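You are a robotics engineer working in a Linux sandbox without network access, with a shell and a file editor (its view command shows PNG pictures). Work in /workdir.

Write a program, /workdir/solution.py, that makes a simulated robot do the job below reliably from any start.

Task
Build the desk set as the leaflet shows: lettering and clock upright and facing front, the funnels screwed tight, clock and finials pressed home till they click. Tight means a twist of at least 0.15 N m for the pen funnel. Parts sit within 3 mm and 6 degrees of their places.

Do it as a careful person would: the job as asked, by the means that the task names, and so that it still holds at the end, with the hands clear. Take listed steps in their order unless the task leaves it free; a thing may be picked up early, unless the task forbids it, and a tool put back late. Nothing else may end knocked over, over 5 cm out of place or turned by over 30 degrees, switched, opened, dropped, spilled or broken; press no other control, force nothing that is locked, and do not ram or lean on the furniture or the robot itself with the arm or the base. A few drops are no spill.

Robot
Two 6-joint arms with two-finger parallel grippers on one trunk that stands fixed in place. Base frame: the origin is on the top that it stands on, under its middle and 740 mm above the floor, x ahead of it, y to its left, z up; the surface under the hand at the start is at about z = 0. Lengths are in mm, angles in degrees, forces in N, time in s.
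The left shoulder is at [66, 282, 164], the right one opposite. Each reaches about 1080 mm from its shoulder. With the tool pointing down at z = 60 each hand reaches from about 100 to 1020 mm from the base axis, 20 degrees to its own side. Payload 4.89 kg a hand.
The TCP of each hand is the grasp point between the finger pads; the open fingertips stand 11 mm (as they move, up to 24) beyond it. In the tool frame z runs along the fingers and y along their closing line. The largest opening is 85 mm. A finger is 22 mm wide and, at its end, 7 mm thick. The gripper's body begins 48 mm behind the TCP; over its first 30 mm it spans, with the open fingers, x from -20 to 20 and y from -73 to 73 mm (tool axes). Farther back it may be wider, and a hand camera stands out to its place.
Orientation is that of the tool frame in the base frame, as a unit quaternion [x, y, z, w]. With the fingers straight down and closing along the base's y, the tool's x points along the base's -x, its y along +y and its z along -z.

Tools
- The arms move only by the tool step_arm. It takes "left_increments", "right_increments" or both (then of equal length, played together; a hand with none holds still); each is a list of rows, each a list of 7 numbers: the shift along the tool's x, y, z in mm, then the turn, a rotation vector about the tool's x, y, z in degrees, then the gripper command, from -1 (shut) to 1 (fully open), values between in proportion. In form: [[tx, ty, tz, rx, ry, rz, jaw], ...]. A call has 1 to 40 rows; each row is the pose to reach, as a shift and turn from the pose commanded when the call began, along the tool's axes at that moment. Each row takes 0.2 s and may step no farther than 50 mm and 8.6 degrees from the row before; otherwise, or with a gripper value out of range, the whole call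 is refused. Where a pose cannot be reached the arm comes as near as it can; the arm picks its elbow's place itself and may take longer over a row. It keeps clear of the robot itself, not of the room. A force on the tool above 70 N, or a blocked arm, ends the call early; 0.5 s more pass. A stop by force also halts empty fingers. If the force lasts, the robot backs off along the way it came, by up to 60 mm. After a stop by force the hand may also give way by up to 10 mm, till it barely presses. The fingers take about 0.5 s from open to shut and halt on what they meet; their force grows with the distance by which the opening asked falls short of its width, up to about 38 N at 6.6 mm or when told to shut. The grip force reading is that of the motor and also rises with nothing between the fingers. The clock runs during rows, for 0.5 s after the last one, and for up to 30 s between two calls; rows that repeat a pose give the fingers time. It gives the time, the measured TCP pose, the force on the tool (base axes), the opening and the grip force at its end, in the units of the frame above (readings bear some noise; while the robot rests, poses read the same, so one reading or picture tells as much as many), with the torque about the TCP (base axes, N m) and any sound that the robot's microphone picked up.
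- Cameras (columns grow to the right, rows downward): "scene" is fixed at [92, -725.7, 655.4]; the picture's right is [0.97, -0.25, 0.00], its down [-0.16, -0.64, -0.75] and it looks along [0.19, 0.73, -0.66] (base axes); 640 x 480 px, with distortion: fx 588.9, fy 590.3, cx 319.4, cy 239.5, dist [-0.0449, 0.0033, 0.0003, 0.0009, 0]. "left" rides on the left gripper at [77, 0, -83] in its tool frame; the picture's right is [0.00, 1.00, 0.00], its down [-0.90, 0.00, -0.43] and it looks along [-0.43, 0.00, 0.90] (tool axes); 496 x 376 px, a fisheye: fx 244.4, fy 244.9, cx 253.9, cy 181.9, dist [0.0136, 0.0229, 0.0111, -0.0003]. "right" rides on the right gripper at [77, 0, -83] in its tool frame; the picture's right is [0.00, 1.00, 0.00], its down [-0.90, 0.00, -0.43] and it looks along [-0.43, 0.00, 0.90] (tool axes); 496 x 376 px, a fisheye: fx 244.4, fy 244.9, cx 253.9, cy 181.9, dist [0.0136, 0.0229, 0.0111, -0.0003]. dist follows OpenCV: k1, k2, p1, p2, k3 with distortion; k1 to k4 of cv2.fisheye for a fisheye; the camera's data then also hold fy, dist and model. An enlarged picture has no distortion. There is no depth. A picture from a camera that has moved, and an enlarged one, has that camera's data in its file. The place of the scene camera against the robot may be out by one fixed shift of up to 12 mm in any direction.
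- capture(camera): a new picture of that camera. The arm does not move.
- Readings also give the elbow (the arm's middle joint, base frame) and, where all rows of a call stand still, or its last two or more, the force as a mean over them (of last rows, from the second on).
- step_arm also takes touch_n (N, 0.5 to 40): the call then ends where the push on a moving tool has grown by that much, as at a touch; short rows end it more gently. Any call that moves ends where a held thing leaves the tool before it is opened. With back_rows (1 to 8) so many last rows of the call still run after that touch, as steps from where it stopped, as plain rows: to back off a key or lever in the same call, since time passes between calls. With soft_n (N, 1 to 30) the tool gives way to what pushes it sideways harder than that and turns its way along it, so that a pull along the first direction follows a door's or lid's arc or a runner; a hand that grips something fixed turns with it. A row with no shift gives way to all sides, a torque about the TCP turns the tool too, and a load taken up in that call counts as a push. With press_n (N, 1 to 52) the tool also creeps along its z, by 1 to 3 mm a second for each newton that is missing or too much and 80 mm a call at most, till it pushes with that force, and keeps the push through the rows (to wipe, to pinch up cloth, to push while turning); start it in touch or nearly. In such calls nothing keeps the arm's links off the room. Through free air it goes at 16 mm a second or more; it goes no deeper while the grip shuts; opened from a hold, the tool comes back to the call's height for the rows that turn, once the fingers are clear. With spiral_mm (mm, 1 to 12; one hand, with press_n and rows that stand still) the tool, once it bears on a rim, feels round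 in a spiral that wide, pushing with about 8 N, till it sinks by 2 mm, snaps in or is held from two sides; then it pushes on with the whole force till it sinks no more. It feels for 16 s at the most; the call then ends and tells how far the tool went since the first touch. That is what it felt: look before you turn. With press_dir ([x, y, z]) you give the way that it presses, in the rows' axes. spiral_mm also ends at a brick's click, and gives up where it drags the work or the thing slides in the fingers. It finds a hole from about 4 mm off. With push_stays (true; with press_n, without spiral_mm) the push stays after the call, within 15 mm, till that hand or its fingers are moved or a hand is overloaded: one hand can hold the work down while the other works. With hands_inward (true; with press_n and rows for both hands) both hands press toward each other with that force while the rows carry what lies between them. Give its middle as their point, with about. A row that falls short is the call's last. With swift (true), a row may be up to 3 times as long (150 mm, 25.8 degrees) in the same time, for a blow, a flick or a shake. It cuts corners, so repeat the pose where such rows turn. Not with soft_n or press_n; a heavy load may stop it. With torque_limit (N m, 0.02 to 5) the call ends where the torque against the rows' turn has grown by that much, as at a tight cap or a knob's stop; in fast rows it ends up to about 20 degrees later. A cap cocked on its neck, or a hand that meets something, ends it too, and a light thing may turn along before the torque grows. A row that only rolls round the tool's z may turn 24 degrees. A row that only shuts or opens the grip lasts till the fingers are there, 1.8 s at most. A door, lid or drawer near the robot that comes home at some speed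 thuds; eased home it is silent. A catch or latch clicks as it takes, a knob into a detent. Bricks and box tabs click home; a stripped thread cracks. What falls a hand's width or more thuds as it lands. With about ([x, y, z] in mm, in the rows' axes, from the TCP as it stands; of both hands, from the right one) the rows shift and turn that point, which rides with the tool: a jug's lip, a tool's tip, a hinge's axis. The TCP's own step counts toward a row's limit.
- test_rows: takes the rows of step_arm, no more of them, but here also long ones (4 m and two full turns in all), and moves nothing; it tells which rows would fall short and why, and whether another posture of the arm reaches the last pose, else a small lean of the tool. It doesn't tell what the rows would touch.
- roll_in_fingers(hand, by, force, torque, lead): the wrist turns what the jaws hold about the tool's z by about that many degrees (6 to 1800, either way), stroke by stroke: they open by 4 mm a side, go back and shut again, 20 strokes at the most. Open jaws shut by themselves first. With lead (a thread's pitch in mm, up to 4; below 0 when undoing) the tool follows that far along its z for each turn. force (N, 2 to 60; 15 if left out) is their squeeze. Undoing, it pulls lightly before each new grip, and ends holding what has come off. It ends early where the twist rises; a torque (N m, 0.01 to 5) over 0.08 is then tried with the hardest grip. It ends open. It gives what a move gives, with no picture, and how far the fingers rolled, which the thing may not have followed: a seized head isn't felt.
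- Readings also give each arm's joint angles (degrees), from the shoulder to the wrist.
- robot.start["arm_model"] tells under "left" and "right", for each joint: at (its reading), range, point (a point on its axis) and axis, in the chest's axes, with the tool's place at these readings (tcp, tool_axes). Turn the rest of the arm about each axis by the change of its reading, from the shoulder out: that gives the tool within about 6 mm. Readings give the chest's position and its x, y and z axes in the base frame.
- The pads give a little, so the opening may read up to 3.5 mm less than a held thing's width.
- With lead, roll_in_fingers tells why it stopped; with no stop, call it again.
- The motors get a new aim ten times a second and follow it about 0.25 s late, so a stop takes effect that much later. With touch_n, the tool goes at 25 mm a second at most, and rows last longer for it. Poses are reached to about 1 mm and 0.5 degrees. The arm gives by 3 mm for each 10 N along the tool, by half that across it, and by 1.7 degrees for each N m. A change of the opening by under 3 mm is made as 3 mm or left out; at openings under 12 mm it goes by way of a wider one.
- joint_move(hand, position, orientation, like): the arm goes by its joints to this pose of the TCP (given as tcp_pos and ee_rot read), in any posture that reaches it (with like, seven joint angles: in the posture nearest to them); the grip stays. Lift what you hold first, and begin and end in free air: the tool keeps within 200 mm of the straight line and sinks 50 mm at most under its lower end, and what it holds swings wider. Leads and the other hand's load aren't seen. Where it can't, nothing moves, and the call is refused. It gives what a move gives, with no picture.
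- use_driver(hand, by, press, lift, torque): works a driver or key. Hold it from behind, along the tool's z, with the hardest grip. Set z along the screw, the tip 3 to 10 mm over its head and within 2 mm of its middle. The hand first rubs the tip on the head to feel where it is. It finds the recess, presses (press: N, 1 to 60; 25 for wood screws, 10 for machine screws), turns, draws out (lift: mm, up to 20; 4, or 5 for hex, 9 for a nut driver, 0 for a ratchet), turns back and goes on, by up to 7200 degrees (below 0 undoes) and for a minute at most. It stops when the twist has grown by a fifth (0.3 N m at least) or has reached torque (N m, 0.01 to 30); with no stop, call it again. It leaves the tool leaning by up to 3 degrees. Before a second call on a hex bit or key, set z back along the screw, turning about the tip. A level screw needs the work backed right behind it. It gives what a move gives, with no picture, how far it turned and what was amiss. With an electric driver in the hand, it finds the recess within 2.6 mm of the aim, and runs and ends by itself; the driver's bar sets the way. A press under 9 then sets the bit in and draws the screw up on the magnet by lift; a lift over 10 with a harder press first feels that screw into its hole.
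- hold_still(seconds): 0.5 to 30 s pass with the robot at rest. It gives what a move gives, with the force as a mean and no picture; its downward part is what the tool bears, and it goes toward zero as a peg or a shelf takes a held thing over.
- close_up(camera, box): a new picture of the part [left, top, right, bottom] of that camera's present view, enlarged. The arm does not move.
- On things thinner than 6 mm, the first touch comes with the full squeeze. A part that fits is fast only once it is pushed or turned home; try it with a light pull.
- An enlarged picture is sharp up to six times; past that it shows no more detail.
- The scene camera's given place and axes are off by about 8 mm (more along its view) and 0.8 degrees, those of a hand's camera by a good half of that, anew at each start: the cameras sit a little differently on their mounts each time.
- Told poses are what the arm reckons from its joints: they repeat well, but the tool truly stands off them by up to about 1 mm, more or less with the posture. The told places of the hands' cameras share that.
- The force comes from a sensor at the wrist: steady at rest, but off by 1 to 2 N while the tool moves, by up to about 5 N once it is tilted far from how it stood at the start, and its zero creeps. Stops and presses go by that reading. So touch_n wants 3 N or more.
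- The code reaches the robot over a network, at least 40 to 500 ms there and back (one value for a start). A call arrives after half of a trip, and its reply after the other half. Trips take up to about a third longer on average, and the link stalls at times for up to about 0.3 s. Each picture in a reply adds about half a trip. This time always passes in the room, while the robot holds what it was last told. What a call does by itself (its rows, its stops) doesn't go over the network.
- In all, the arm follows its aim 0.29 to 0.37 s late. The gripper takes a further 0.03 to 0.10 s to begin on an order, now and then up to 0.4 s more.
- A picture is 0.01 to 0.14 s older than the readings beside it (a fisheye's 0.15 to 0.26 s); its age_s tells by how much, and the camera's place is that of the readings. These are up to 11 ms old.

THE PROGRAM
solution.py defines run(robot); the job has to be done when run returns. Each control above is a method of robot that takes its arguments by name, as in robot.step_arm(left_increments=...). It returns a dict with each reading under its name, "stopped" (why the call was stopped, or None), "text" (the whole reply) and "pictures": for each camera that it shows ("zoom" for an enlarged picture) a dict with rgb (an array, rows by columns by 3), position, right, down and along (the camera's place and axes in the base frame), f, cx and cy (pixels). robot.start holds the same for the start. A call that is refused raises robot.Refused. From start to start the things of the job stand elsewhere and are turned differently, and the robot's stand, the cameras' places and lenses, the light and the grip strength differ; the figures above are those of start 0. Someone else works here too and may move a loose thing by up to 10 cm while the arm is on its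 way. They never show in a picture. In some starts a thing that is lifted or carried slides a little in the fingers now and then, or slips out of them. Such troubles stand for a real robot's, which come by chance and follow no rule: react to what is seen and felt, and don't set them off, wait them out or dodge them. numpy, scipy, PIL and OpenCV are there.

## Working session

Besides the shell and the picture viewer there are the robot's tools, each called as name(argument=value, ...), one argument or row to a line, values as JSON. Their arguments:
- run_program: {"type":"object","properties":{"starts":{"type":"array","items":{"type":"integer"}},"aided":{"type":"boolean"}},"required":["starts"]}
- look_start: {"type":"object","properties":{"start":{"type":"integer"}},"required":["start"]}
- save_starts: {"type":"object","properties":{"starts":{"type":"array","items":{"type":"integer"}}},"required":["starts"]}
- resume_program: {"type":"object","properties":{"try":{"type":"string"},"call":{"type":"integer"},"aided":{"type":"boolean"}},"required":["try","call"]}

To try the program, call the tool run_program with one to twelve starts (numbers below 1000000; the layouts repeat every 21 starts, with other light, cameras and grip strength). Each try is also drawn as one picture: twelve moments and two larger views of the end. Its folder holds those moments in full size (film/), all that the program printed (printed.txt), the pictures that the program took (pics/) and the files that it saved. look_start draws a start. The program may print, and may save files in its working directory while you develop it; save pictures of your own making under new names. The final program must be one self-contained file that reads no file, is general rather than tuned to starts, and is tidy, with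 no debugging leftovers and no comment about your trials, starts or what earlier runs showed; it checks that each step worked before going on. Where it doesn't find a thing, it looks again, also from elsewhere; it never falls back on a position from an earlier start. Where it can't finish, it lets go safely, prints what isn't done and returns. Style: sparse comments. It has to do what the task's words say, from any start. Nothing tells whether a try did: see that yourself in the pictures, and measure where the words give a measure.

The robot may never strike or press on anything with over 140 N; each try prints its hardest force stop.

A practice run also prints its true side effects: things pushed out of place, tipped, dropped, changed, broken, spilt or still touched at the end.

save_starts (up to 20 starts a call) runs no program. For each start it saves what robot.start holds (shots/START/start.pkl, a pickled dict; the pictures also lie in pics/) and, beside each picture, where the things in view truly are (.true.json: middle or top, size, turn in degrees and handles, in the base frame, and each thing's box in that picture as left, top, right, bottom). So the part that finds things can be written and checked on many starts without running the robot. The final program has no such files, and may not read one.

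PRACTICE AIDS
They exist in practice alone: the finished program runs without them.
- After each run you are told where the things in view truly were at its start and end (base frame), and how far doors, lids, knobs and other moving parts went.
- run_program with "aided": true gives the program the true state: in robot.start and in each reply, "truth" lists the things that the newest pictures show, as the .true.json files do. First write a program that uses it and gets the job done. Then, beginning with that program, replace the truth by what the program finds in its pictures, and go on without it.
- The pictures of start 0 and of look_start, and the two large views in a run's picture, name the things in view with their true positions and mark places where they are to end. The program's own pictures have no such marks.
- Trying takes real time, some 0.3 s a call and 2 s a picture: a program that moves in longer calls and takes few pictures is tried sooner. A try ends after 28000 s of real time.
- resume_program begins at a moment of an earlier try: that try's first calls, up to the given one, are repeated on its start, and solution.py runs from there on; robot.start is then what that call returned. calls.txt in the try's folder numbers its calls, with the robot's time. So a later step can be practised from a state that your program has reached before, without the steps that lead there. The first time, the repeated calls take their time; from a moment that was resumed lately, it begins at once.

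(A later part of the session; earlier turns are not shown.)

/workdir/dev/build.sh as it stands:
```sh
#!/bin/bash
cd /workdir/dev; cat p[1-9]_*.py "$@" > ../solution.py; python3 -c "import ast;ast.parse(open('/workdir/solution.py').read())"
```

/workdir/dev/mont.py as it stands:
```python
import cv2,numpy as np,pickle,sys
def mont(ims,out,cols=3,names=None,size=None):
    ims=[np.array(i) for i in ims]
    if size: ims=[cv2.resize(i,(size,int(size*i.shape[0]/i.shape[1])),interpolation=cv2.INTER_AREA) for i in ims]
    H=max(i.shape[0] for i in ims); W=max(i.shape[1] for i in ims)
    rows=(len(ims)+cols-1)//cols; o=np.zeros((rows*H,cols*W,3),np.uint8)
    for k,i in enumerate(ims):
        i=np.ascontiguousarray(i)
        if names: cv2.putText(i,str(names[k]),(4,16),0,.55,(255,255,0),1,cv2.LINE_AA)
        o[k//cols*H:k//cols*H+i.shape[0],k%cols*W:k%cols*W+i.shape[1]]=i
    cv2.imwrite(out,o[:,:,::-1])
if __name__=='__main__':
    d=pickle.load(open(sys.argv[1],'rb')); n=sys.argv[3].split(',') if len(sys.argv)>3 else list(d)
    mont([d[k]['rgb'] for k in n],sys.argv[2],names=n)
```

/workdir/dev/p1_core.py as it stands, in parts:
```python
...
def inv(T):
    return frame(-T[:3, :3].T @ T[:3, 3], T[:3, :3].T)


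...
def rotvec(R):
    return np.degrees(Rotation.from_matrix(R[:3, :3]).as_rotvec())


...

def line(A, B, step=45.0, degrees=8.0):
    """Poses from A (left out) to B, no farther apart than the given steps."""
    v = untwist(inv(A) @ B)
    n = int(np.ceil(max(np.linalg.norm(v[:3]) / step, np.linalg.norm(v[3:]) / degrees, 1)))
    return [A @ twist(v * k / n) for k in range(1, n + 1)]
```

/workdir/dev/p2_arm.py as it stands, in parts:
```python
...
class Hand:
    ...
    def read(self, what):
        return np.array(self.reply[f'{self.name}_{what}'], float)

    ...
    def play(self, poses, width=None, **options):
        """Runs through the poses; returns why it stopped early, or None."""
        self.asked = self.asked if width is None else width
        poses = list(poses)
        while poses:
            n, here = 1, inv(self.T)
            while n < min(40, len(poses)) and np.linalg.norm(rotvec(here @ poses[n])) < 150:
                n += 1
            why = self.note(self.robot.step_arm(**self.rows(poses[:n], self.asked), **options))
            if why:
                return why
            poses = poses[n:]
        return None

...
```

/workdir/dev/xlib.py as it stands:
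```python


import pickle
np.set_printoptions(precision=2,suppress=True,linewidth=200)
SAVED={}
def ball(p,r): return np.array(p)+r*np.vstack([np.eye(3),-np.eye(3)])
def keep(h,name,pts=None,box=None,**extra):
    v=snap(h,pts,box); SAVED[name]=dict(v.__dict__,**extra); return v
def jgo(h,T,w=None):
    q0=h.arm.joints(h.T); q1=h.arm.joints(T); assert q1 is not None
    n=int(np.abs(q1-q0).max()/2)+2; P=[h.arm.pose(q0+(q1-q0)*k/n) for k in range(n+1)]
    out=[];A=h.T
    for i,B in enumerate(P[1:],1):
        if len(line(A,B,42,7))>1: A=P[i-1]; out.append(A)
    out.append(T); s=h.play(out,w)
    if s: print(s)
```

run_program(
  starts=[3,13],
  aided=true,
)

```text
start 3: the program crashed; ended at 48 s after 41 calls; force stops 0; side effects: none; picture: runs/011_start3/film.png
truly, at the start (base frame, mm): marble base middle [135.0, -31.0, 20.0], turned 86.0 degrees; brass rosette middle [448.0, -121.0, 5.0], turned 38.0 degrees; desk pen middle [350.0, 237.0, 81.0], turned -98.0 degrees; slotted pillar middle [202.0, 260.0, 51.0], turned -98.0 degrees; brass rosette middle [265.0, -367.0, 5.0], turned 14.0 degrees; desk pen middle [344.0, 183.0, 81.0], turned -98.0 degrees; slotted pillar middle [194.0, 204.0, 51.0], turned 172.0 degrees; engraved sign middle [272.0, 222.0, 41.0], turned -98.0 degrees; clock case middle [271.0, 67.0, 11.0], turned 5.0 degrees; pen funnel middle [384.0, -207.0, 42.0], turned -90.0 degrees; ball finial middle [259.0, -210.0, 19.0], turned 22.0 degrees; pen funnel middle [384.0, -263.0, 42.0], turned -90.0 degrees; ball finial middle [244.0, -263.0, 25.0], turned -90.0 degrees; clock insert middle [386.0, 68.0, 9.0], turned 61.0 degrees; desk set leaflet middle [614.0, 36.0, 133.0], turned -93.0 degrees; trim board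 middle [314.0, -235.0, 11.0], turned -90.0 degrees
truly, at the end (base frame, mm): marble base middle [135.0, -31.0, 20.0], turned 86.0 degrees; brass rosette middle [448.0, -121.0, 5.0], turned 38.0 degrees; desk pen middle [350.0, 237.0, 81.0], turned -98.0 degrees; slotted pillar middle [202.0, 260.0, 51.0], turned -98.0 degrees; brass rosette middle [265.0, -367.0, 5.0], turned 14.0 degrees; desk pen middle [344.0, 183.0, 81.0], turned -98.0 degrees; engraved sign middle [272.0, 222.0, 41.0], turned -98.0 degrees; clock case middle [271.0, 67.0, 11.0], turned 5.0 degrees; pen funnel middle [384.0, -207.0, 42.0], turned -90.0 degrees; ball finial middle [259.0, -210.0, 19.0], turned 22.0 degrees; pen funnel middle [384.0, -263.0, 42.0], turned -90.0 degrees; ball finial middle [244.0, -263.0, 25.0], turned -90.0 degrees; clock insert middle [386.0, 68.0, 9.0], turned 61.0 degrees; desk set rack middle [272.0, 222.0, 18.0], turned -98.0 degrees; trim board middle [314.0, -235.0, 11.0], turned -90.0 degrees
skip left -45 0 -8.277585056162048
Traceback (most recent call last):
  File "solution.py", line 490, in run
    c.travel(h,T); keep(h,f'c{h.name[0]}{k}',apply(B,[[-62,-45,0],[62,-45,0],[-62,48,0],[62,48,0]])); k+=1
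    ~~~~~~~~^^^^^
  File "solution.py", line 448, in travel
    if room(q) > ARM_GAP - 5 and self.drive(idle, idle.arm.pose(q)) and self.drive(hand, goal, width):
                                                                        ~~~~~~~~~~^^^^^^^^^^^^^^^^^^^
  File "solution.py", line 427, in drive
    why = hand.play(way, width)
  File "solution.py", line 260, in play
    why = self.note(self.robot.step_arm(**self.rows(poses[:n], self.asked), **options))
                    ~~~~~~~~~~~~~~~~~~~^^^^^^^^^^^^^^^^^^^^^^^^^^^^^^^^^^^^^^^^^^^^^^^
Refused: row 23 steps farther than a row can; nothing moved

start 13: the program crashed; ended at 60 s after 43 calls; force stops 0; side effects: none; picture: runs/011_start13/film.png
truly, at the start (base frame, mm): marble base middle [260.0, -30.0, 20.0], turned -83.0 degrees; brass rosette middle [255.0, -340.0, 5.0], turned 123.0 degrees; desk pen middle [399.0, 255.0, 81.0], turned -82.0 degrees; slotted pillar middle [250.0, 236.0, 51.0], turned -82.0 degrees; brass rosette middle [358.0, -353.0, 5.0], turned -122.0 degrees; desk pen middle [408.0, 202.0, 81.0], turned -82.0 degrees; slotted pillar middle [258.0, 180.0, 51.0], turned -172.0 degrees; engraved sign middle [328.0, 219.0, 41.0], turned -82.0 degrees; clock case middle [403.0, 30.0, 11.0], turned -21.0 degrees; pen funnel middle [418.0, -213.0, 19.0], turned -46.0 degrees; ball finial middle [234.0, -205.0, 25.0], turned -90.0 degrees; pen funnel middle [390.0, -256.0, 23.0], turned 155.0 degrees; ball finial middle [247.0, -241.0, 19.0], turned -111.0 degrees; desk set leaflet middle [625.0, -49.0, 133.0], turned -89.0 degrees; desk set rack middle [328.0, 219.0, 18.0], turned -82.0 degrees; pen barrel middle [399.0, -469.0, 49.0], turned -90.0 degrees
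truly, at the end (base frame, mm): marble base middle [260.0, -30.0, 20.0], turned -83.0 degrees; brass rosette middle [255.0, -340.0, 5.0], turned 123.0 degrees; desk pen middle [399.0, 255.0, 81.0], turned -82.0 degrees; slotted pillar middle [250.0, 236.0, 51.0], turned -82.0 degrees; brass rosette middle [358.0, -353.0, 5.0], turned -122.0 degrees; desk pen middle [408.0, 202.0, 81.0], turned -82.0 degrees; slotted pillar middle [258.0, 180.0, 51.0], turned -172.0 degrees; engraved sign middle [328.0, 219.0, 41.0], turned -82.0 degrees; clock case middle [403.0, 30.0, 11.0], turned -21.0 degrees; pen funnel middle [418.0, -213.0, 19.0], turned -46.0 degrees; ball finial middle [234.0, -205.0, 25.0], turned -90.0 degrees; pen funnel middle [390.0, -256.0, 23.0], turned 155.0 degrees; ball finial middle [247.0, -241.0, 19.0], turned -111.0 degrees; clock insert middle [81.0, 121.0, 9.0], turned -32.0 degrees; desk set rack middle [328.0, 219.0, 18.0], turned -82.0 degrees; trim board middle [304.0, -233.0, 11.0], turned -90.0 degrees
Traceback (most recent call last):
  File "solution.py", line 490, in run
    c.travel(h,T); keep(h,f'c{h.name[0]}{k}',apply(B,[[-62,-45,0],[62,-45,0],[-62,48,0],[62,48,0]])); k+=1
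    ~~~~~~~~^^^^^
  File "solution.py", line 448, in travel
    if room(q) > ARM_GAP - 5 and self.drive(idle, idle.arm.pose(q)) and self.drive(hand, goal, width):
                                                                        ~~~~~~~~~~^^^^^^^^^^^^^^^^^^^
  File "solution.py", line 427, in drive
    why = hand.play(way, width)
  File "solution.py", line 260, in play
    why = self.note(self.robot.step_arm(**self.rows(poses[:n], self.asked), **options))
                    ~~~~~~~~~~~~~~~~~~~^^^^^^^^^^^^^^^^^^^^^^^^^^^^^^^^^^^^^^^^^^^^^^^
Refused: row 23 steps farther than a row can; nothing moved
```

```bash
ls /workdir/runs
```

```text
002_start1
003_start3
004_start3
005_start3
006_start3
007_start3
008_start3
009_start3
010_start3
011_start13
011_start3
```

```bash
cd /workdir && python3 - <<'E'
s=open('dev/p2_arm.py').read()
s=s.replace("""        poses = list(poses)
        while poses:
            n, here = 1, inv(self.T)
            while n < min(40, len(poses)) and np.linalg.norm(rotvec(here @ poses[n])) < 150:
""","""        while poses:
            poses = [P for A, B in zip([self.T, *poses], poses) for P in line(A, B, 48.0, 7.6)]
            n, here = 1, inv(self.T)
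            while n < min(40, len(poses)) and np.linalg.norm(rotvec(here @ poses[n])) < 95:
""")
open('dev/p2_arm.py','w').write(s)
s=open('dev/p1_core.py').read()
s=s.replace("step=45.0, degrees=8.0","step=45.0, degrees=7.5")
open('dev/p1_core.py','w').write(s)
E
dev/build.sh xlib.py x6.py
```

```text
(no output)
```

run_program(
  starts=[3,13],
  aided=true,
)

```text
start 3: the program ran to its end; ended at 88 s after 62 calls; force stops 0; side effects: none; picture: runs/012_start3/film.png
truly, at the start (base frame, mm): marble base middle [135.0, -31.0, 20.0], turned 86.0 degrees; brass rosette middle [448.0, -121.0, 5.0], turned 38.0 degrees; desk pen middle [350.0, 237.0, 81.0], turned -98.0 degrees; slotted pillar middle [202.0, 260.0, 51.0], turned -98.0 degrees; brass rosette middle [265.0, -367.0, 5.0], turned 14.0 degrees; desk pen middle [344.0, 183.0, 81.0], turned -98.0 degrees; slotted pillar middle [194.0, 204.0, 51.0], turned 172.0 degrees; engraved sign middle [272.0, 222.0, 41.0], turned -98.0 degrees; clock case middle [271.0, 67.0, 11.0], turned 5.0 degrees; pen funnel middle [384.0, -207.0, 42.0], turned -90.0 degrees; ball finial middle [259.0, -210.0, 19.0], turned 22.0 degrees; pen funnel middle [384.0, -263.0, 42.0], turned -90.0 degrees; ball finial middle [244.0, -263.0, 25.0], turned -90.0 degrees; clock insert middle [386.0, 68.0, 9.0], turned 61.0 degrees; desk set leaflet middle [614.0, 36.0, 133.0], turned -93.0 degrees; trim board middle [314.0, -235.0, 11.0], turned -90.0 degrees
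truly, at the end (base frame, mm): marble base middle [135.0, -31.0, 20.0], turned 86.0 degrees; brass rosette middle [448.0, -121.0, 5.0], turned 38.0 degrees; desk pen middle [350.0, 237.0, 81.0], turned -98.0 degrees; slotted pillar middle [202.0, 260.0, 51.0], turned -98.0 degrees; brass rosette middle [265.0, -367.0, 5.0], turned 14.0 degrees; desk pen middle [344.0, 183.0, 81.0], turned -98.0 degrees; slotted pillar middle [194.0, 204.0, 51.0], turned 172.0 degrees; engraved sign middle [272.0, 222.0, 41.0], turned -98.0 degrees; clock case middle [271.0, 67.0, 11.0], turned 5.0 degrees; pen funnel middle [384.0, -207.0, 42.0], turned -90.0 degrees; ball finial middle [259.0, -210.0, 19.0], turned 22.0 degrees; pen funnel middle [384.0, -263.0, 42.0], turned -90.0 degrees; ball finial middle [244.0, -263.0, 25.0], turned -90.0 degrees; clock insert middle [386.0, 68.0, 9.0], turned 61.0 degrees; trim board middle [314.0, -235.0, 11.0], turned -90.0 degrees; desk set rack middle [272.0, 222.0, 18.0], turned -98.0 degrees
skip left -45 0 -8.277585056162048
skip right 45 0 -10.678347971908074

start 13: the program ran to its end; ended at 100 s after 65 calls; force stops 0; side effects: none; picture: runs/012_start13/film.png
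truly, at the start (base frame, mm): marble base middle [260.0, -30.0, 20.0], turned -83.0 degrees; brass rosette middle [255.0, -340.0, 5.0], turned 123.0 degrees; desk pen middle [399.0, 255.0, 81.0], turned -82.0 degrees; slotted pillar middle [250.0, 236.0, 51.0], turned -82.0 degrees; brass rosette middle [358.0, -353.0, 5.0], turned -122.0 degrees; desk pen middle [408.0, 202.0, 81.0], turned -82.0 degrees; slotted pillar middle [258.0, 180.0, 51.0], turned -172.0 degrees; engraved sign middle [328.0, 219.0, 41.0], turned -82.0 degrees; clock case middle [403.0, 30.0, 11.0], turned -21.0 degrees; pen funnel middle [418.0, -213.0, 19.0], turned -46.0 degrees; ball finial middle [234.0, -205.0, 25.0], turned -90.0 degrees; pen funnel middle [390.0, -256.0, 23.0], turned 155.0 degrees; ball finial middle [247.0, -241.0, 19.0], turned -111.0 degrees; desk set leaflet middle [625.0, -49.0, 133.0], turned -89.0 degrees; desk set rack middle [328.0, 219.0, 18.0], turned -82.0 degrees; pen barrel middle [399.0, -469.0, 49.0], turned -90.0 degrees
truly, at the end (base frame, mm): marble base middle [260.0, -30.0, 20.0], turned -83.0 degrees; brass rosette middle [255.0, -340.0, 5.0], turned 123.0 degrees; desk pen middle [399.0, 255.0, 81.0], turned -82.0 degrees; slotted pillar middle [250.0, 236.0, 51.0], turned -82.0 degrees; brass rosette middle [358.0, -353.0, 5.0], turned -122.0 degrees; desk pen middle [408.0, 202.0, 81.0], turned -82.0 degrees; slotted pillar middle [258.0, 180.0, 51.0], turned -172.0 degrees; engraved sign middle [328.0, 219.0, 41.0], turned -82.0 degrees; clock case middle [403.0, 30.0, 11.0], turned -21.0 degrees; pen funnel middle [418.0, -213.0, 19.0], turned -46.0 degrees; ball finial middle [234.0, -205.0, 25.0], turned -90.0 degrees; pen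 funnel middle [390.0, -256.0, 23.0], turned 155.0 degrees; ball finial middle [247.0, -241.0, 19.0], turned -111.0 degrees; clock insert middle [81.0, 121.0, 9.0], turned -32.0 degrees; trim board middle [304.0, -233.0, 11.0], turned -90.0 degrees; desk set rack middle [328.0, 219.0, 18.0], turned -82.0 degrees
```

```bash
ls /workdir/runs/012*
```

```text
/workdir/runs/012_start13:
calls.txt
film
film.png
pics
printed.txt
solution.py
x.pkl

/workdir/runs/012_start3:
calls.txt
film
film.png
pics
printed.txt
solution.py
x.pkl
```

```bash
cd /workdir && python3 - <<'E'
import pickle,sys; sys.path.insert(0,'dev')
from mont import mont
d=pickle.load(open('runs/012_start13/x.pkl','rb'))
n=[k for k in d if k[0]=='s']; mont([d[k]['rgb'] for k in n],'pics/a.png',cols=6,names=n,size=330)
n=[k for k in d if k[0]!='s']; mont([d[k]['rgb'] for k in n],'pics/b.png',cols=6,names=n,size=260)
E
```

```text
(no output)
```

View /workdir/pics/a.png

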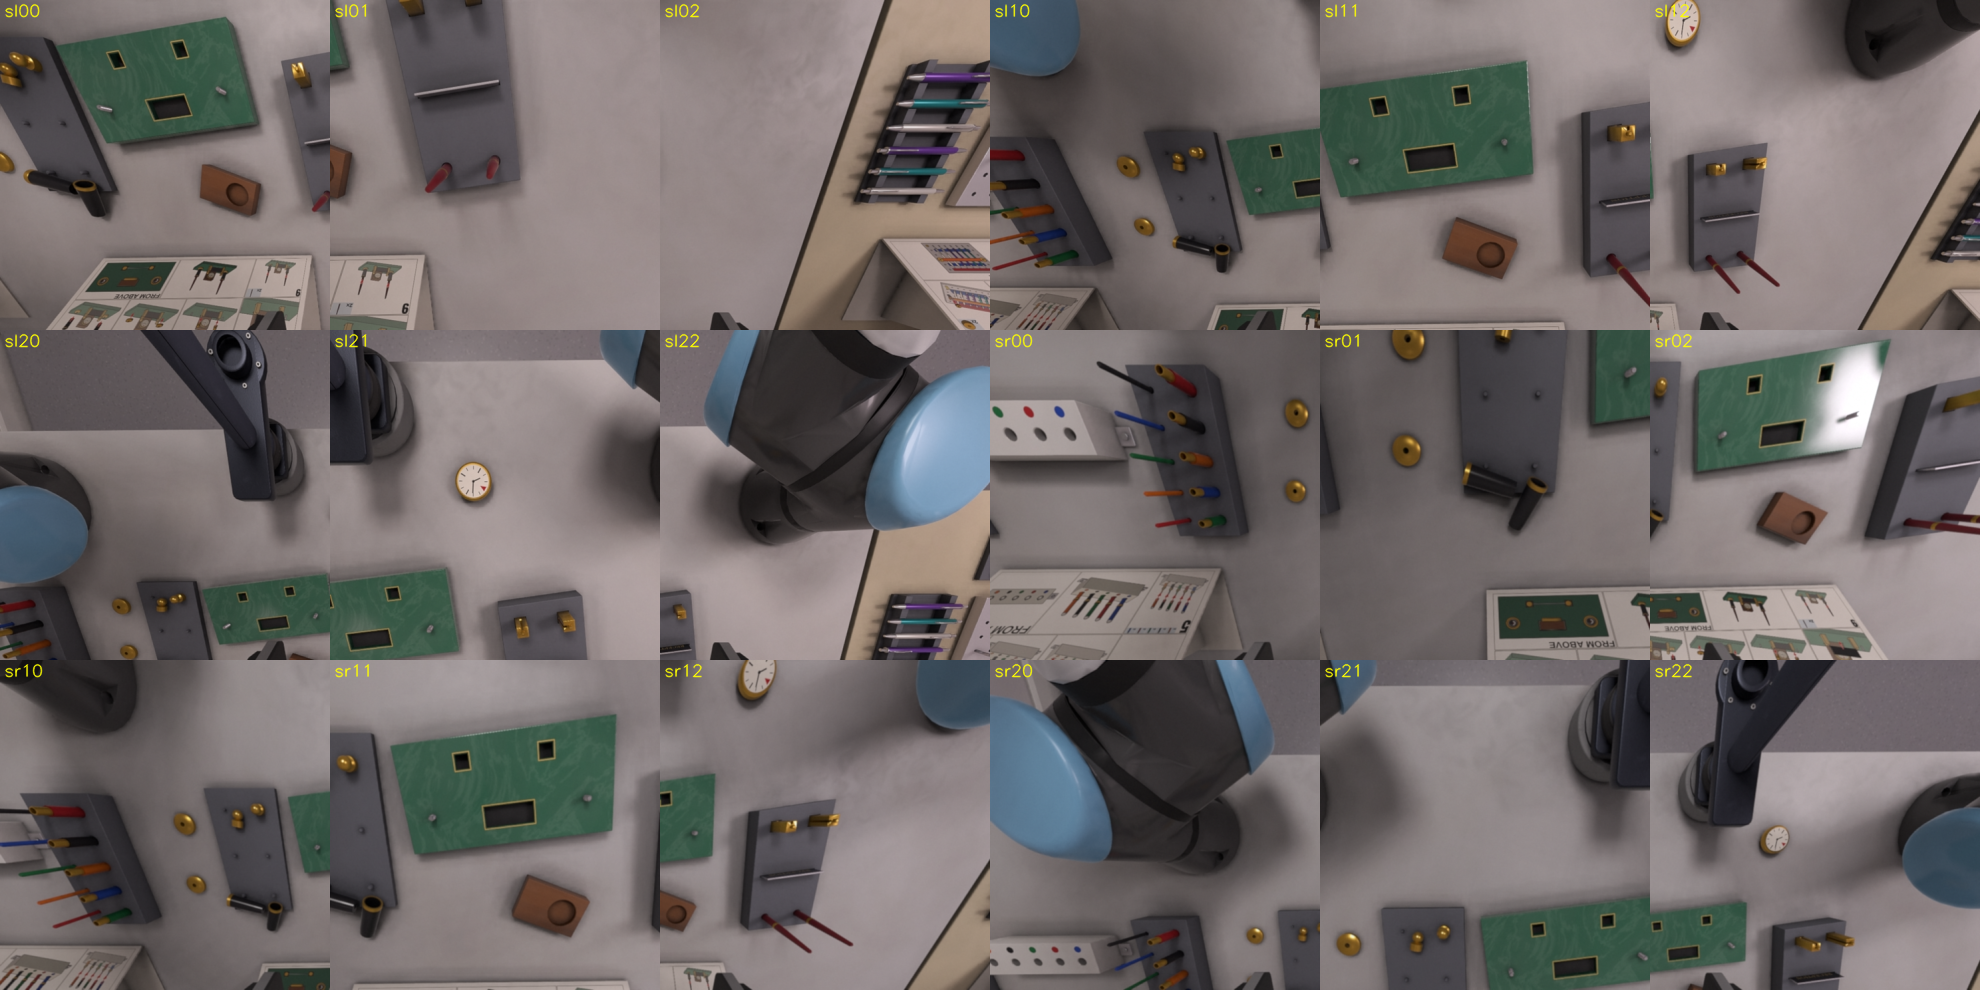

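View /workdir/pics/b.png

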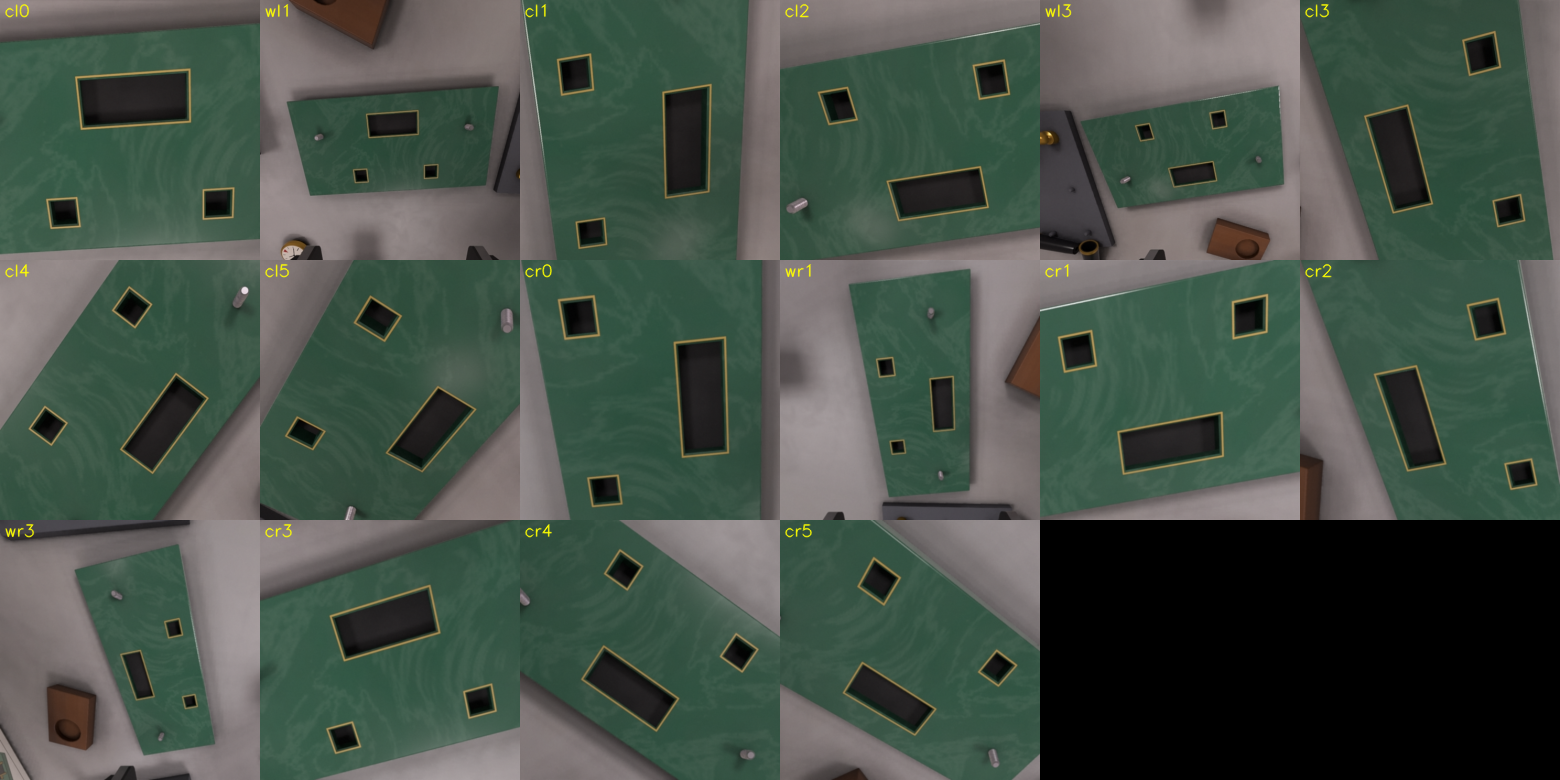

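```bash
cd /workdir && cat > /tmp/t.py <<'E'
import pickle,sys,cv2,numpy as np; sys.path.insert(0,'dev')
from mont import mont
ims=[]
for s in range(20):
    st=pickle.load(open(f'shots/{s}/start.pkl','rb'))
    o=[]
    for h in('left','right'):
        im=st['pictures'][h]['rgb']; c=im[20:200,100:400].reshape(-1,3).astype(float)
        l=c.sum(1); m=(c.max(1)-c.min(1)<0.25*c.max(1))&(l>np.percentile(l,40))&(l<np.percentile(l,80))
        o.append(np.median(c[m],0))
        if h=='left' and s%2==0 or h=='right' and s%2: ims.append(im)
    print(s,*o)
mont(ims,'pics/a.png',cols=5,size=380)
E
python3 /tmp/t.py
```

```text
0 [197. 177. 174.] [148. 139. 139.]
1 [141. 131. 128.] [134. 122. 115.]
2 [179. 169. 176.] [140. 131. 134.]
3 [158. 144. 142.] [137. 129. 129.]
4 [176. 170. 181.] [139. 135. 137.]
5 [135. 128. 128.] [147. 134. 133.]
6 [169. 155. 155.] [156. 146. 145.]
7 [196. 179. 173.] [157. 140. 135.]
8 [140. 132. 133.] [119. 110. 109.]
9 [154. 145. 142.] [107. 101.  98.]
10 [184. 176. 174.] [140. 139. 142.]
11 [168. 170. 173.] [142. 133. 132.]
12 [190. 179. 178.] [151. 142. 141.]
13 [172. 157. 156.] [98. 92. 91.]
14 [147. 142. 142.] [124. 117. 119.]
15 [153. 145. 146.] [113. 103. 103.]
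16 [190. 177. 169.] [153. 142. 141.]
17 [123. 122. 129.] [ 94. 102. 116.]
18 [164. 154. 154.] [142. 133. 134.]
19 [169. 155. 143.] [124. 112. 105.]
```

View /workdir/pics/a.png

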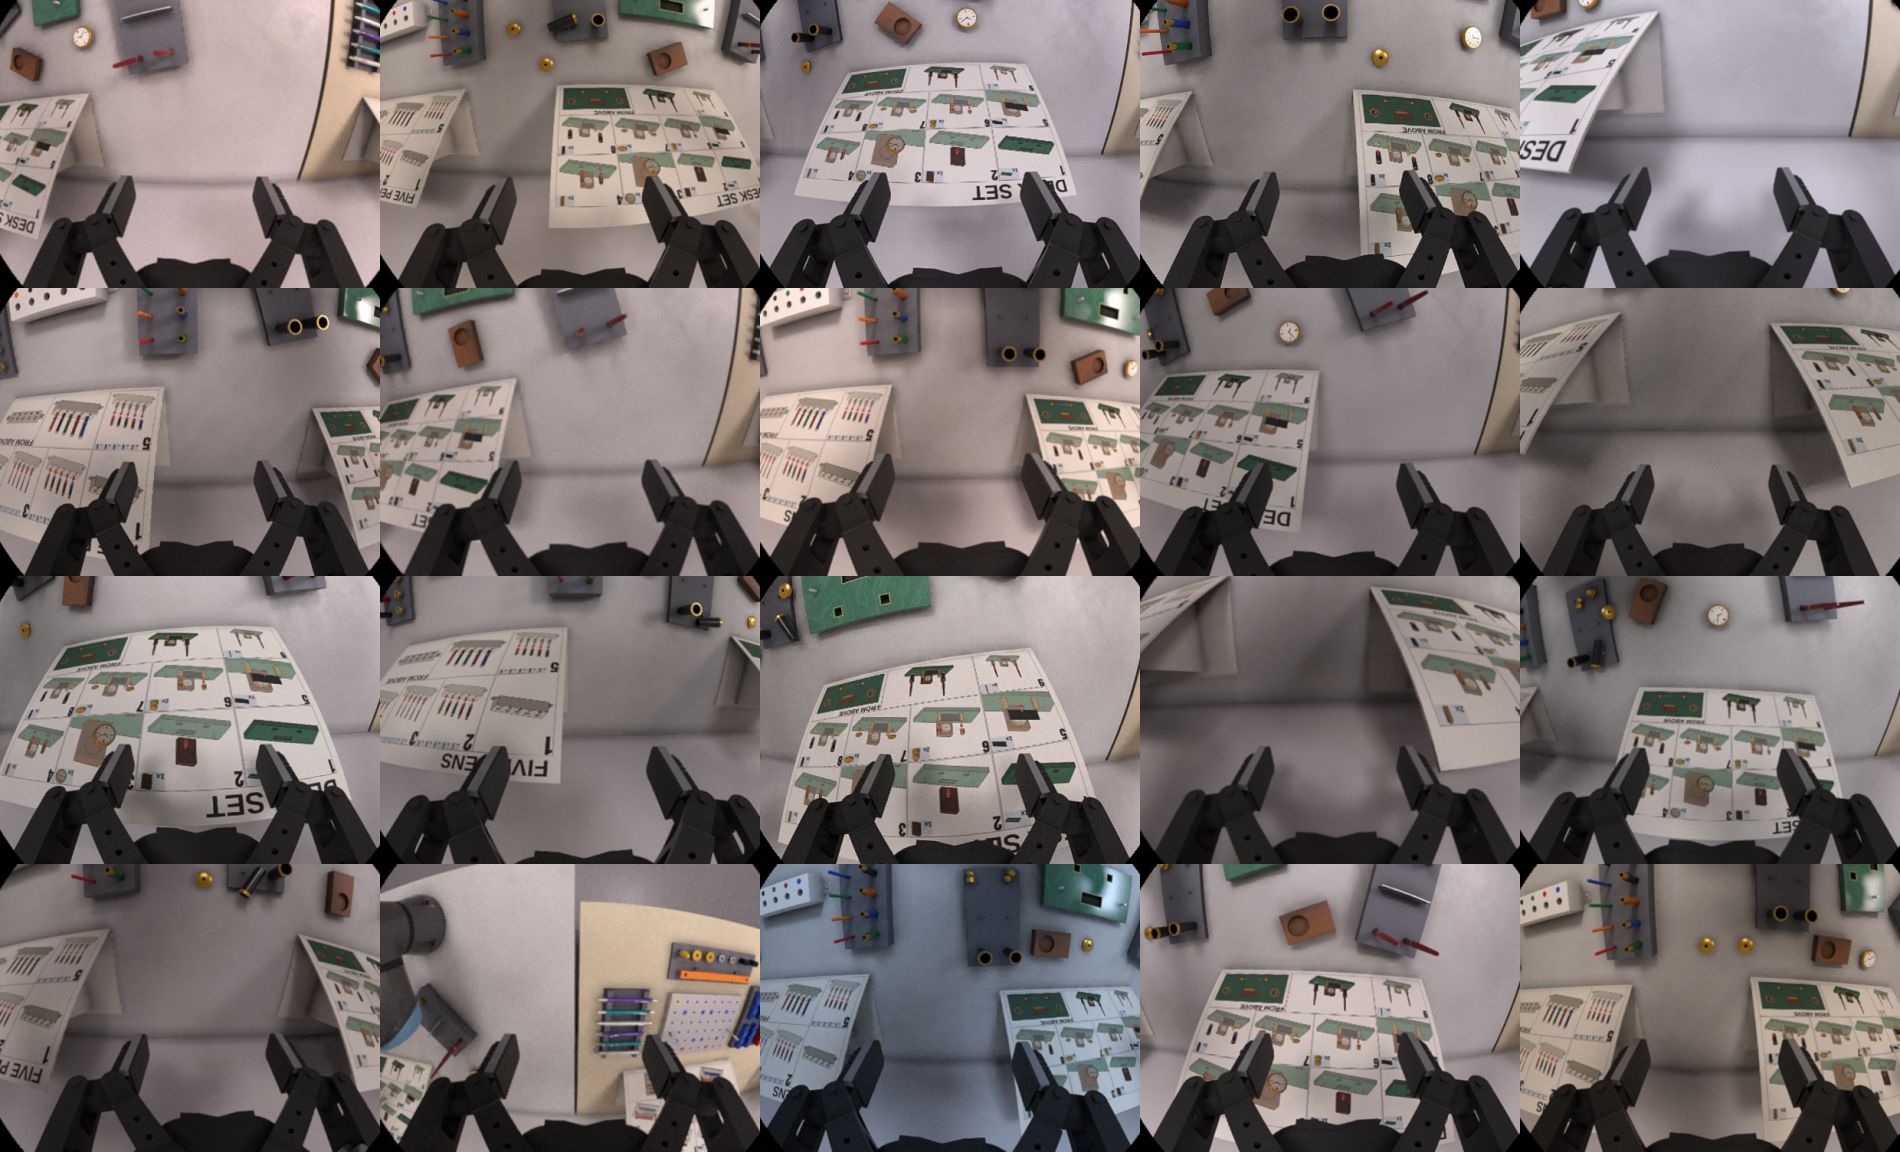

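run_program(
  starts=[17,16,8,5,12,7],
  aided=true,
)

```text
start 17: the program crashed; ended at 118 s after 53 calls; force stops 0; side effects: none; picture: runs/013_start17/film.png
truly, at the start (base frame, mm): marble base middle [275.0, -120.0, 20.0], turned -90.0 degrees; brass rosette middle [149.0, -41.0, 5.0], turned -52.0 degrees; desk pen middle [402.0, 136.0, 81.0], turned -105.0 degrees; slotted pillar middle [258.0, 176.0, 51.0], turned -105.0 degrees; brass rosette middle [405.0, -99.0, 5.0], turned 163.0 degrees; desk pen middle [390.0, 83.0, 81.0], turned -105.0 degrees; slotted pillar middle [244.0, 122.0, 51.0], turned 165.0 degrees; engraved sign middle [323.0, 130.0, 41.0], turned -105.0 degrees; clock case middle [413.0, -207.0, 11.0], turned -178.0 degrees; pen funnel middle [438.0, -307.0, 42.0], turned -86.0 degrees; ball finial middle [286.0, -315.0, 20.0], turned 40.0 degrees; pen funnel middle [442.0, -363.0, 42.0], turned -86.0 degrees; ball finial middle [292.0, -388.0, 19.0], turned -99.0 degrees; clock insert middle [123.0, 38.0, 9.0], turned 114.0 degrees; pen barrel middle [399.0, -569.0, 49.0], turned -90.0 degrees; pen barrel middle [359.0, -569.0, 49.0], turned -90.0 degrees
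truly, at the end (base frame, mm): marble base middle [275.0, -120.0, 20.0], turned -90.0 degrees; brass rosette middle [149.0, -41.0, 5.0], turned -52.0 degrees; desk pen middle [402.0, 136.0, 81.0], turned -105.0 degrees; slotted pillar middle [258.0, 176.0, 51.0], turned -105.0 degrees; brass rosette middle [405.0, -99.0, 5.0], turned 163.0 degrees; desk pen middle [390.0, 83.0, 81.0], turned -105.0 degrees; slotted pillar middle [244.0, 122.0, 51.0], turned 165.0 degrees; engraved sign middle [323.0, 130.0, 41.0], turned -105.0 degrees; clock case middle [413.0, -207.0, 11.0], turned -178.0 degrees; pen funnel middle [438.0, -307.0, 42.0], turned -86.0 degrees; ball finial middle [286.0, -315.0, 20.0], turned 40.0 degrees; pen funnel middle [442.0, -363.0, 42.0], turned -86.0 degrees; ball finial middle [292.0, -388.0, 19.0], turned -99.0 degrees; clock insert middle [123.0, 38.0, 9.0], turned 114.0 degrees; pen barrel middle [279.0, -569.0, 49.0], turned -90.0 degrees; pen barrel middle [239.0, -569.0, 49.0], turned -90.0 degrees
Traceback (most recent call last):
  File "solution.py", line 490, in run
    c.travel(h,T); keep(h,f'c{h.name[0]}{k}',apply(B,[[-62,-45,0],[62,-45,0],[-62,48,0],[62,48,0]])); k+=1
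    ~~~~~~~~^^^^^
  File "solution.py", line 452, in travel
    raise Trouble(f'no clear way for the {hand.name} hand')
<run_path>.Trouble: no clear way for the left hand

start 16: the program crashed; ended at 105 s after 57 calls; force stops 0; side effects: none; picture: runs/013_start16/film.png
truly, at the start (base frame, mm): marble base middle [147.0, 172.0, 20.0], turned -155.0 degrees; brass rosette middle [380.0, 136.0, 5.0], turned 100.0 degrees; desk pen middle [367.0, 485.0, 81.0], turned -52.0 degrees; slotted pillar middle [247.0, 394.0, 51.0], turned -52.0 degrees; brass rosette middle [190.0, -40.0, 5.0], turned 45.0 degrees; desk pen middle [402.0, 444.0, 81.0], turned -52.0 degrees; slotted pillar middle [282.0, 350.0, 51.0], turned -142.0 degrees; engraved sign middle [324.0, 418.0, 41.0], turned -52.0 degrees; clock case middle [179.0, -167.0, 11.0], turned 44.0 degrees; pen funnel middle [417.0, 3.0, 42.0], turned -94.0 degrees; ball finial middle [277.0, 13.0, 25.0], turned -94.0 degrees; pen funnel middle [424.0, -60.0, 23.0], turned 121.0 degrees; ball finial middle [287.0, -44.0, 19.0], turned 147.0 degrees; clock insert middle [531.0, 470.0, 9.0], turned 164.0 degrees; trim board middle [345.0, -20.0, 11.0], turned -94.0 degrees; desk set leaflet middle [615.0, 61.0, 133.0], turned -91.0 degrees
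truly, at the end (base frame, mm): marble base middle [147.0, 172.0, 20.0], turned -155.0 degrees; brass rosette middle [380.0, 136.0, 5.0], turned 100.0 degrees; desk pen middle [367.0, 485.0, 81.0], turned -52.0 degrees; slotted pillar middle [247.0, 394.0, 51.0], turned -52.0 degrees; brass rosette middle [190.0, -40.0, 5.0], turned 45.0 degrees; desk pen middle [402.0, 444.0, 81.0], turned -52.0 degrees; slotted pillar middle [282.0, 350.0, 51.0], turned -142.0 degrees; engraved sign middle [324.0, 418.0, 41.0], turned -52.0 degrees; clock case middle [179.0, -167.0, 11.0], turned 44.0 degrees; pen funnel middle [417.0, 3.0, 42.0], turned -94.0 degrees; ball finial middle [277.0, 13.0, 25.0], turned -94.0 degrees; pen funnel middle [424.0, -60.0, 23.0], turned 121.0 degrees; ball finial middle [287.0, -44.0, 19.0], turned 147.0 degrees; clock insert middle [531.0, 470.0, 9.0], turned 164.0 degrees; pen refill middle [279.0, -322.0, 55.0], turned -90.0 degrees; desk set rack middle [324.0, 418.0, 18.0], turned -52.0 degrees
Traceback (most recent call last):
  File "solution.py", line 490, in run
    c.travel(h,T); keep(h,f'c{h.name[0]}{k}',apply(B,[[-62,-45,0],[62,-45,0],[-62,48,0],[62,48,0]])); k+=1
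    ~~~~~~~~^^^^^
  File "solution.py", line 452, in travel
    raise Trouble(f'no clear way for the {hand.name} hand')
<run_path>.Trouble: no clear way for the left hand

start 8: the program ran to its end; ended at 94 s after 64 calls; force stops 0; side effects: none; picture: runs/013_start8/film.png
truly, at the start (base frame, mm): marble base middle [193.0, -59.0, 20.0], turned 86.0 degrees; brass rosette middle [381.0, -363.0, 14.0], turned -98.0 degrees; desk pen middle [388.0, 242.0, 81.0], turned -70.0 degrees; slotted pillar middle [247.0, 192.0, 51.0], turned -70.0 degrees; brass rosette middle [166.0, -310.0, 5.0], turned 95.0 degrees; desk pen middle [409.0, 191.0, 81.0], turned -70.0 degrees; slotted pillar middle [266.0, 139.0, 51.0], turned -160.0 degrees; engraved sign middle [327.0, 191.0, 41.0], turned -70.0 degrees; clock case middle [340.0, -104.0, 11.0], turned 19.0 degrees; pen funnel middle [423.0, -264.0, 42.0], turned -78.0 degrees; ball finial middle [286.0, -294.0, 25.0], turned -78.0 degrees; pen funnel middle [435.0, -319.0, 42.0], turned -78.0 degrees; ball finial middle [286.0, -364.0, 19.0], turned -155.0 degrees; clock insert middle [438.0, 31.0, 9.0], turned 10.0 degrees; desk set leaflet middle [604.0, -127.0, 133.0], turned -94.0 degrees; pen refill middle [399.0, -572.0, 55.0], turned -90.0 degrees
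truly, at the end (base frame, mm): marble base middle [193.0, -59.0, 20.0], turned 86.0 degrees; brass rosette middle [381.0, -363.0, 14.0], turned -98.0 degrees; desk pen middle [388.0, 242.0, 81.0], turned -70.0 degrees; slotted pillar middle [247.0, 192.0, 51.0], turned -70.0 degrees; brass rosette middle [166.0, -310.0, 5.0], turned 95.0 degrees; desk pen middle [409.0, 191.0, 81.0], turned -70.0 degrees; slotted pillar middle [266.0, 139.0, 51.0], turned -160.0 degrees; engraved sign middle [327.0, 191.0, 41.0], turned -70.0 degrees; clock case middle [340.0, -104.0, 11.0], turned 19.0 degrees; pen funnel middle [423.0, -264.0, 42.0], turned -78.0 degrees; ball finial middle [286.0, -294.0, 25.0], turned -78.0 degrees; pen funnel middle [435.0, -319.0, 42.0], turned -78.0 degrees; ball finial middle [286.0, -364.0, 19.0], turned -155.0 degrees; clock insert middle [438.0, 31.0, 9.0], turned 10.0 degrees; desk set rack middle [327.0, 191.0, 18.0], turned -70.0 degrees; trim board middle [361.0, -306.0, 11.0], turned -78.0 degrees

start 5: the program ran to its end; ended at 104 s after 64 calls; force stops 0; side effects: none; picture: runs/013_start5/film.png
truly, at the start (base frame, mm): marble base middle [215.0, -80.0, 20.0], turned -91.0 degrees; brass rosette middle [81.0, -107.0, 5.0], turned 173.0 degrees; desk pen middle [345.0, 190.0, 81.0], turned -85.0 degrees; slotted pillar middle [195.0, 180.0, 51.0], turned -85.0 degrees; brass rosette middle [-26.0, -202.0, 5.0], turned 178.0 degrees; desk pen middle [351.0, 136.0, 81.0], turned -85.0 degrees; slotted pillar middle [200.0, 124.0, 51.0], turned -175.0 degrees; engraved sign middle [272.0, 158.0, 41.0], turned -85.0 degrees; clock case middle [362.0, -31.0, 11.0], turned 151.0 degrees; pen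 funnel middle [304.0, -288.0, 42.0], turned -73.0 degrees; ball finial middle [170.0, -328.0, 25.0], turned -73.0 degrees; pen funnel middle [320.0, -341.0, 42.0], turned -73.0 degrees; ball finial middle [171.0, -383.0, 19.0], turned -172.0 degrees; clock insert middle [182.0, 301.0, 9.0], turned -132.0 degrees; desk set leaflet middle [565.0, -18.0, 133.0], turned -87.0 degrees; pen barrel middle [349.0, -519.0, 49.0], turned -90.0 degrees
truly, at the end (base frame, mm): marble base middle [215.0, -80.0, 20.0], turned -91.0 degrees; brass rosette middle [81.0, -107.0, 5.0], turned 173.0 degrees; desk pen middle [345.0, 190.0, 81.0], turned -85.0 degrees; slotted pillar middle [195.0, 180.0, 51.0], turned -85.0 degrees; brass rosette middle [-26.0, -202.0, 5.0], turned 178.0 degrees; desk pen middle [351.0, 136.0, 81.0], turned -85.0 degrees; slotted pillar middle [200.0, 124.0, 51.0], turned -175.0 degrees; engraved sign middle [272.0, 158.0, 41.0], turned -85.0 degrees; clock case middle [362.0, -31.0, 11.0], turned 151.0 degrees; pen funnel middle [304.0, -288.0, 42.0], turned -73.0 degrees; ball finial middle [170.0, -328.0, 25.0], turned -73.0 degrees; pen funnel middle [320.0, -341.0, 42.0], turned -73.0 degrees; ball finial middle [171.0, -383.0, 19.0], turned -172.0 degrees; clock insert middle [182.0, 301.0, 9.0], turned -132.0 degrees; trim board middle [245.0, -335.0, 11.0], turned -73.0 degrees; desk set rack middle [272.0, 158.0, 18.0], turned -85.0 degrees

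start 12: the program ran to its end; ended at 71 s after 58 calls; force stops 0; side effects: none; picture: runs/013_start12/film.png
truly, at the start (base frame, mm): marble base middle [290.0, -62.0, 20.0], turned 95.0 degrees; brass rosette middle [132.0, -289.0, 5.0], turned 156.0 degrees; desk pen middle [251.0, 184.0, 81.0], turned -107.0 degrees; slotted pillar middle [108.0, 231.0, 51.0], turned -107.0 degrees; brass rosette middle [257.0, -237.0, 17.0], turned 10.0 degrees; desk pen middle [237.0, 132.0, 81.0], turned -107.0 degrees; slotted pillar middle [92.0, 177.0, 51.0], turned 163.0 degrees; engraved sign middle [172.0, 182.0, 41.0], turned -107.0 degrees; clock case middle [87.0, -158.0, 11.0], turned -85.0 degrees; pen funnel middle [335.0, -236.0, 23.0], turned -51.0 degrees; ball finial middle [194.0, -257.0, 25.0], turned -90.0 degrees; pen funnel middle [334.0, -313.0, 42.0], turned -90.0 degrees; ball finial middle [185.0, -296.0, 19.0], turned -23.0 degrees; clock insert middle [370.0, -395.0, 9.0], turned 66.0 degrees; desk set leaflet middle [531.0, 44.0, 133.0], turned -82.0 degrees; desk set rack middle [172.0, 182.0, 18.0], turned -107.0 degrees
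truly, at the end (base frame, mm): marble base middle [290.0, -62.0, 20.0], turned 95.0 degrees; brass rosette middle [132.0, -289.0, 5.0], turned 156.0 degrees; desk pen middle [251.0, 184.0, 81.0], turned -107.0 degrees; slotted pillar middle [108.0, 231.0, 51.0], turned -107.0 degrees; brass rosette middle [257.0, -237.0, 17.0], turned 10.0 degrees; desk pen middle [237.0, 132.0, 81.0], turned -107.0 degrees; slotted pillar middle [92.0, 177.0, 51.0], turned 163.0 degrees; engraved sign middle [172.0, 182.0, 41.0], turned -107.0 degrees; clock case middle [87.0, -158.0, 11.0], turned -85.0 degrees; pen funnel middle [335.0, -236.0, 23.0], turned -51.0 degrees; ball finial middle [194.0, -257.0, 25.0], turned -90.0 degrees; pen funnel middle [334.0, -313.0, 42.0], turned -90.0 degrees; ball finial middle [185.0, -296.0, 19.0], turned -23.0 degrees; clock insert middle [370.0, -395.0, 9.0], turned 66.0 degrees; trim board middle [264.0, -285.0, 11.0], turned -90.0 degrees; desk set leaflet middle [531.0, 44.0, 133.0], turned -82.0 degrees
skip left 0 20 -4.764258354987021
skip right 0 20 -26.65797555303459

start 7: the program ran to its end; ended at 110 s after 64 calls; force stops 0; side effects: none; picture: runs/013_start7/film.png
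truly, at the start (base frame, mm): marble base middle [227.0, -90.0, 20.0], turned -90.0 degrees; brass rosette middle [115.0, -100.0, 5.0], turned 110.0 degrees; desk pen middle [255.0, 218.0, 81.0], turned -68.0 degrees; slotted pillar middle [115.0, 164.0, 51.0], turned -68.0 degrees; brass rosette middle [153.0, -367.0, 5.0], turned -88.0 degrees; desk pen middle [277.0, 168.0, 81.0], turned -68.0 degrees; slotted pillar middle [136.0, 112.0, 51.0], turned -158.0 degrees; engraved sign middle [195.0, 166.0, 41.0], turned -68.0 degrees; clock case middle [385.0, -118.0, 11.0], turned 26.0 degrees; pen funnel middle [370.0, -282.0, 42.0], turned -87.0 degrees; ball finial middle [231.0, -291.0, 25.0], turned -87.0 degrees; pen funnel middle [374.0, -338.0, 42.0], turned -87.0 degrees; ball finial middle [226.0, -363.0, 19.0], turned -172.0 degrees; clock insert middle [370.0, 26.0, 9.0], turned 120.0 degrees; pen barrel middle [349.0, -519.0, 49.0], turned -90.0 degrees; pen refill middle [350.0, -572.0, 55.0], turned -90.0 degrees
truly, at the end (base frame, mm): marble base middle [227.0, -90.0, 20.0], turned -90.0 degrees; brass rosette middle [115.0, -100.0, 5.0], turned 110.0 degrees; desk pen middle [255.0, 218.0, 81.0], turned -68.0 degrees; slotted pillar middle [115.0, 164.0, 51.0], turned -68.0 degrees; brass rosette middle [153.0, -367.0, 5.0], turned -88.0 degrees; desk pen middle [277.0, 168.0, 81.0], turned -68.0 degrees; slotted pillar middle [136.0, 112.0, 51.0], turned -158.0 degrees; engraved sign middle [195.0, 166.0, 41.0], turned -68.0 degrees; clock case middle [385.0, -118.0, 11.0], turned 26.0 degrees; pen funnel middle [370.0, -282.0, 42.0], turned -87.0 degrees; ball finial middle [231.0, -291.0, 25.0], turned -87.0 degrees; pen funnel middle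 [374.0, -338.0, 42.0], turned -87.0 degrees; ball finial middle [226.0, -363.0, 19.0], turned -172.0 degrees; clock insert middle [370.0, 26.0, 9.0], turned 120.0 degrees; trim board middle [302.0, -315.0, 11.0], turned -87.0 degrees; desk set rack middle [195.0, 166.0, 18.0], turned -68.0 degrees
```

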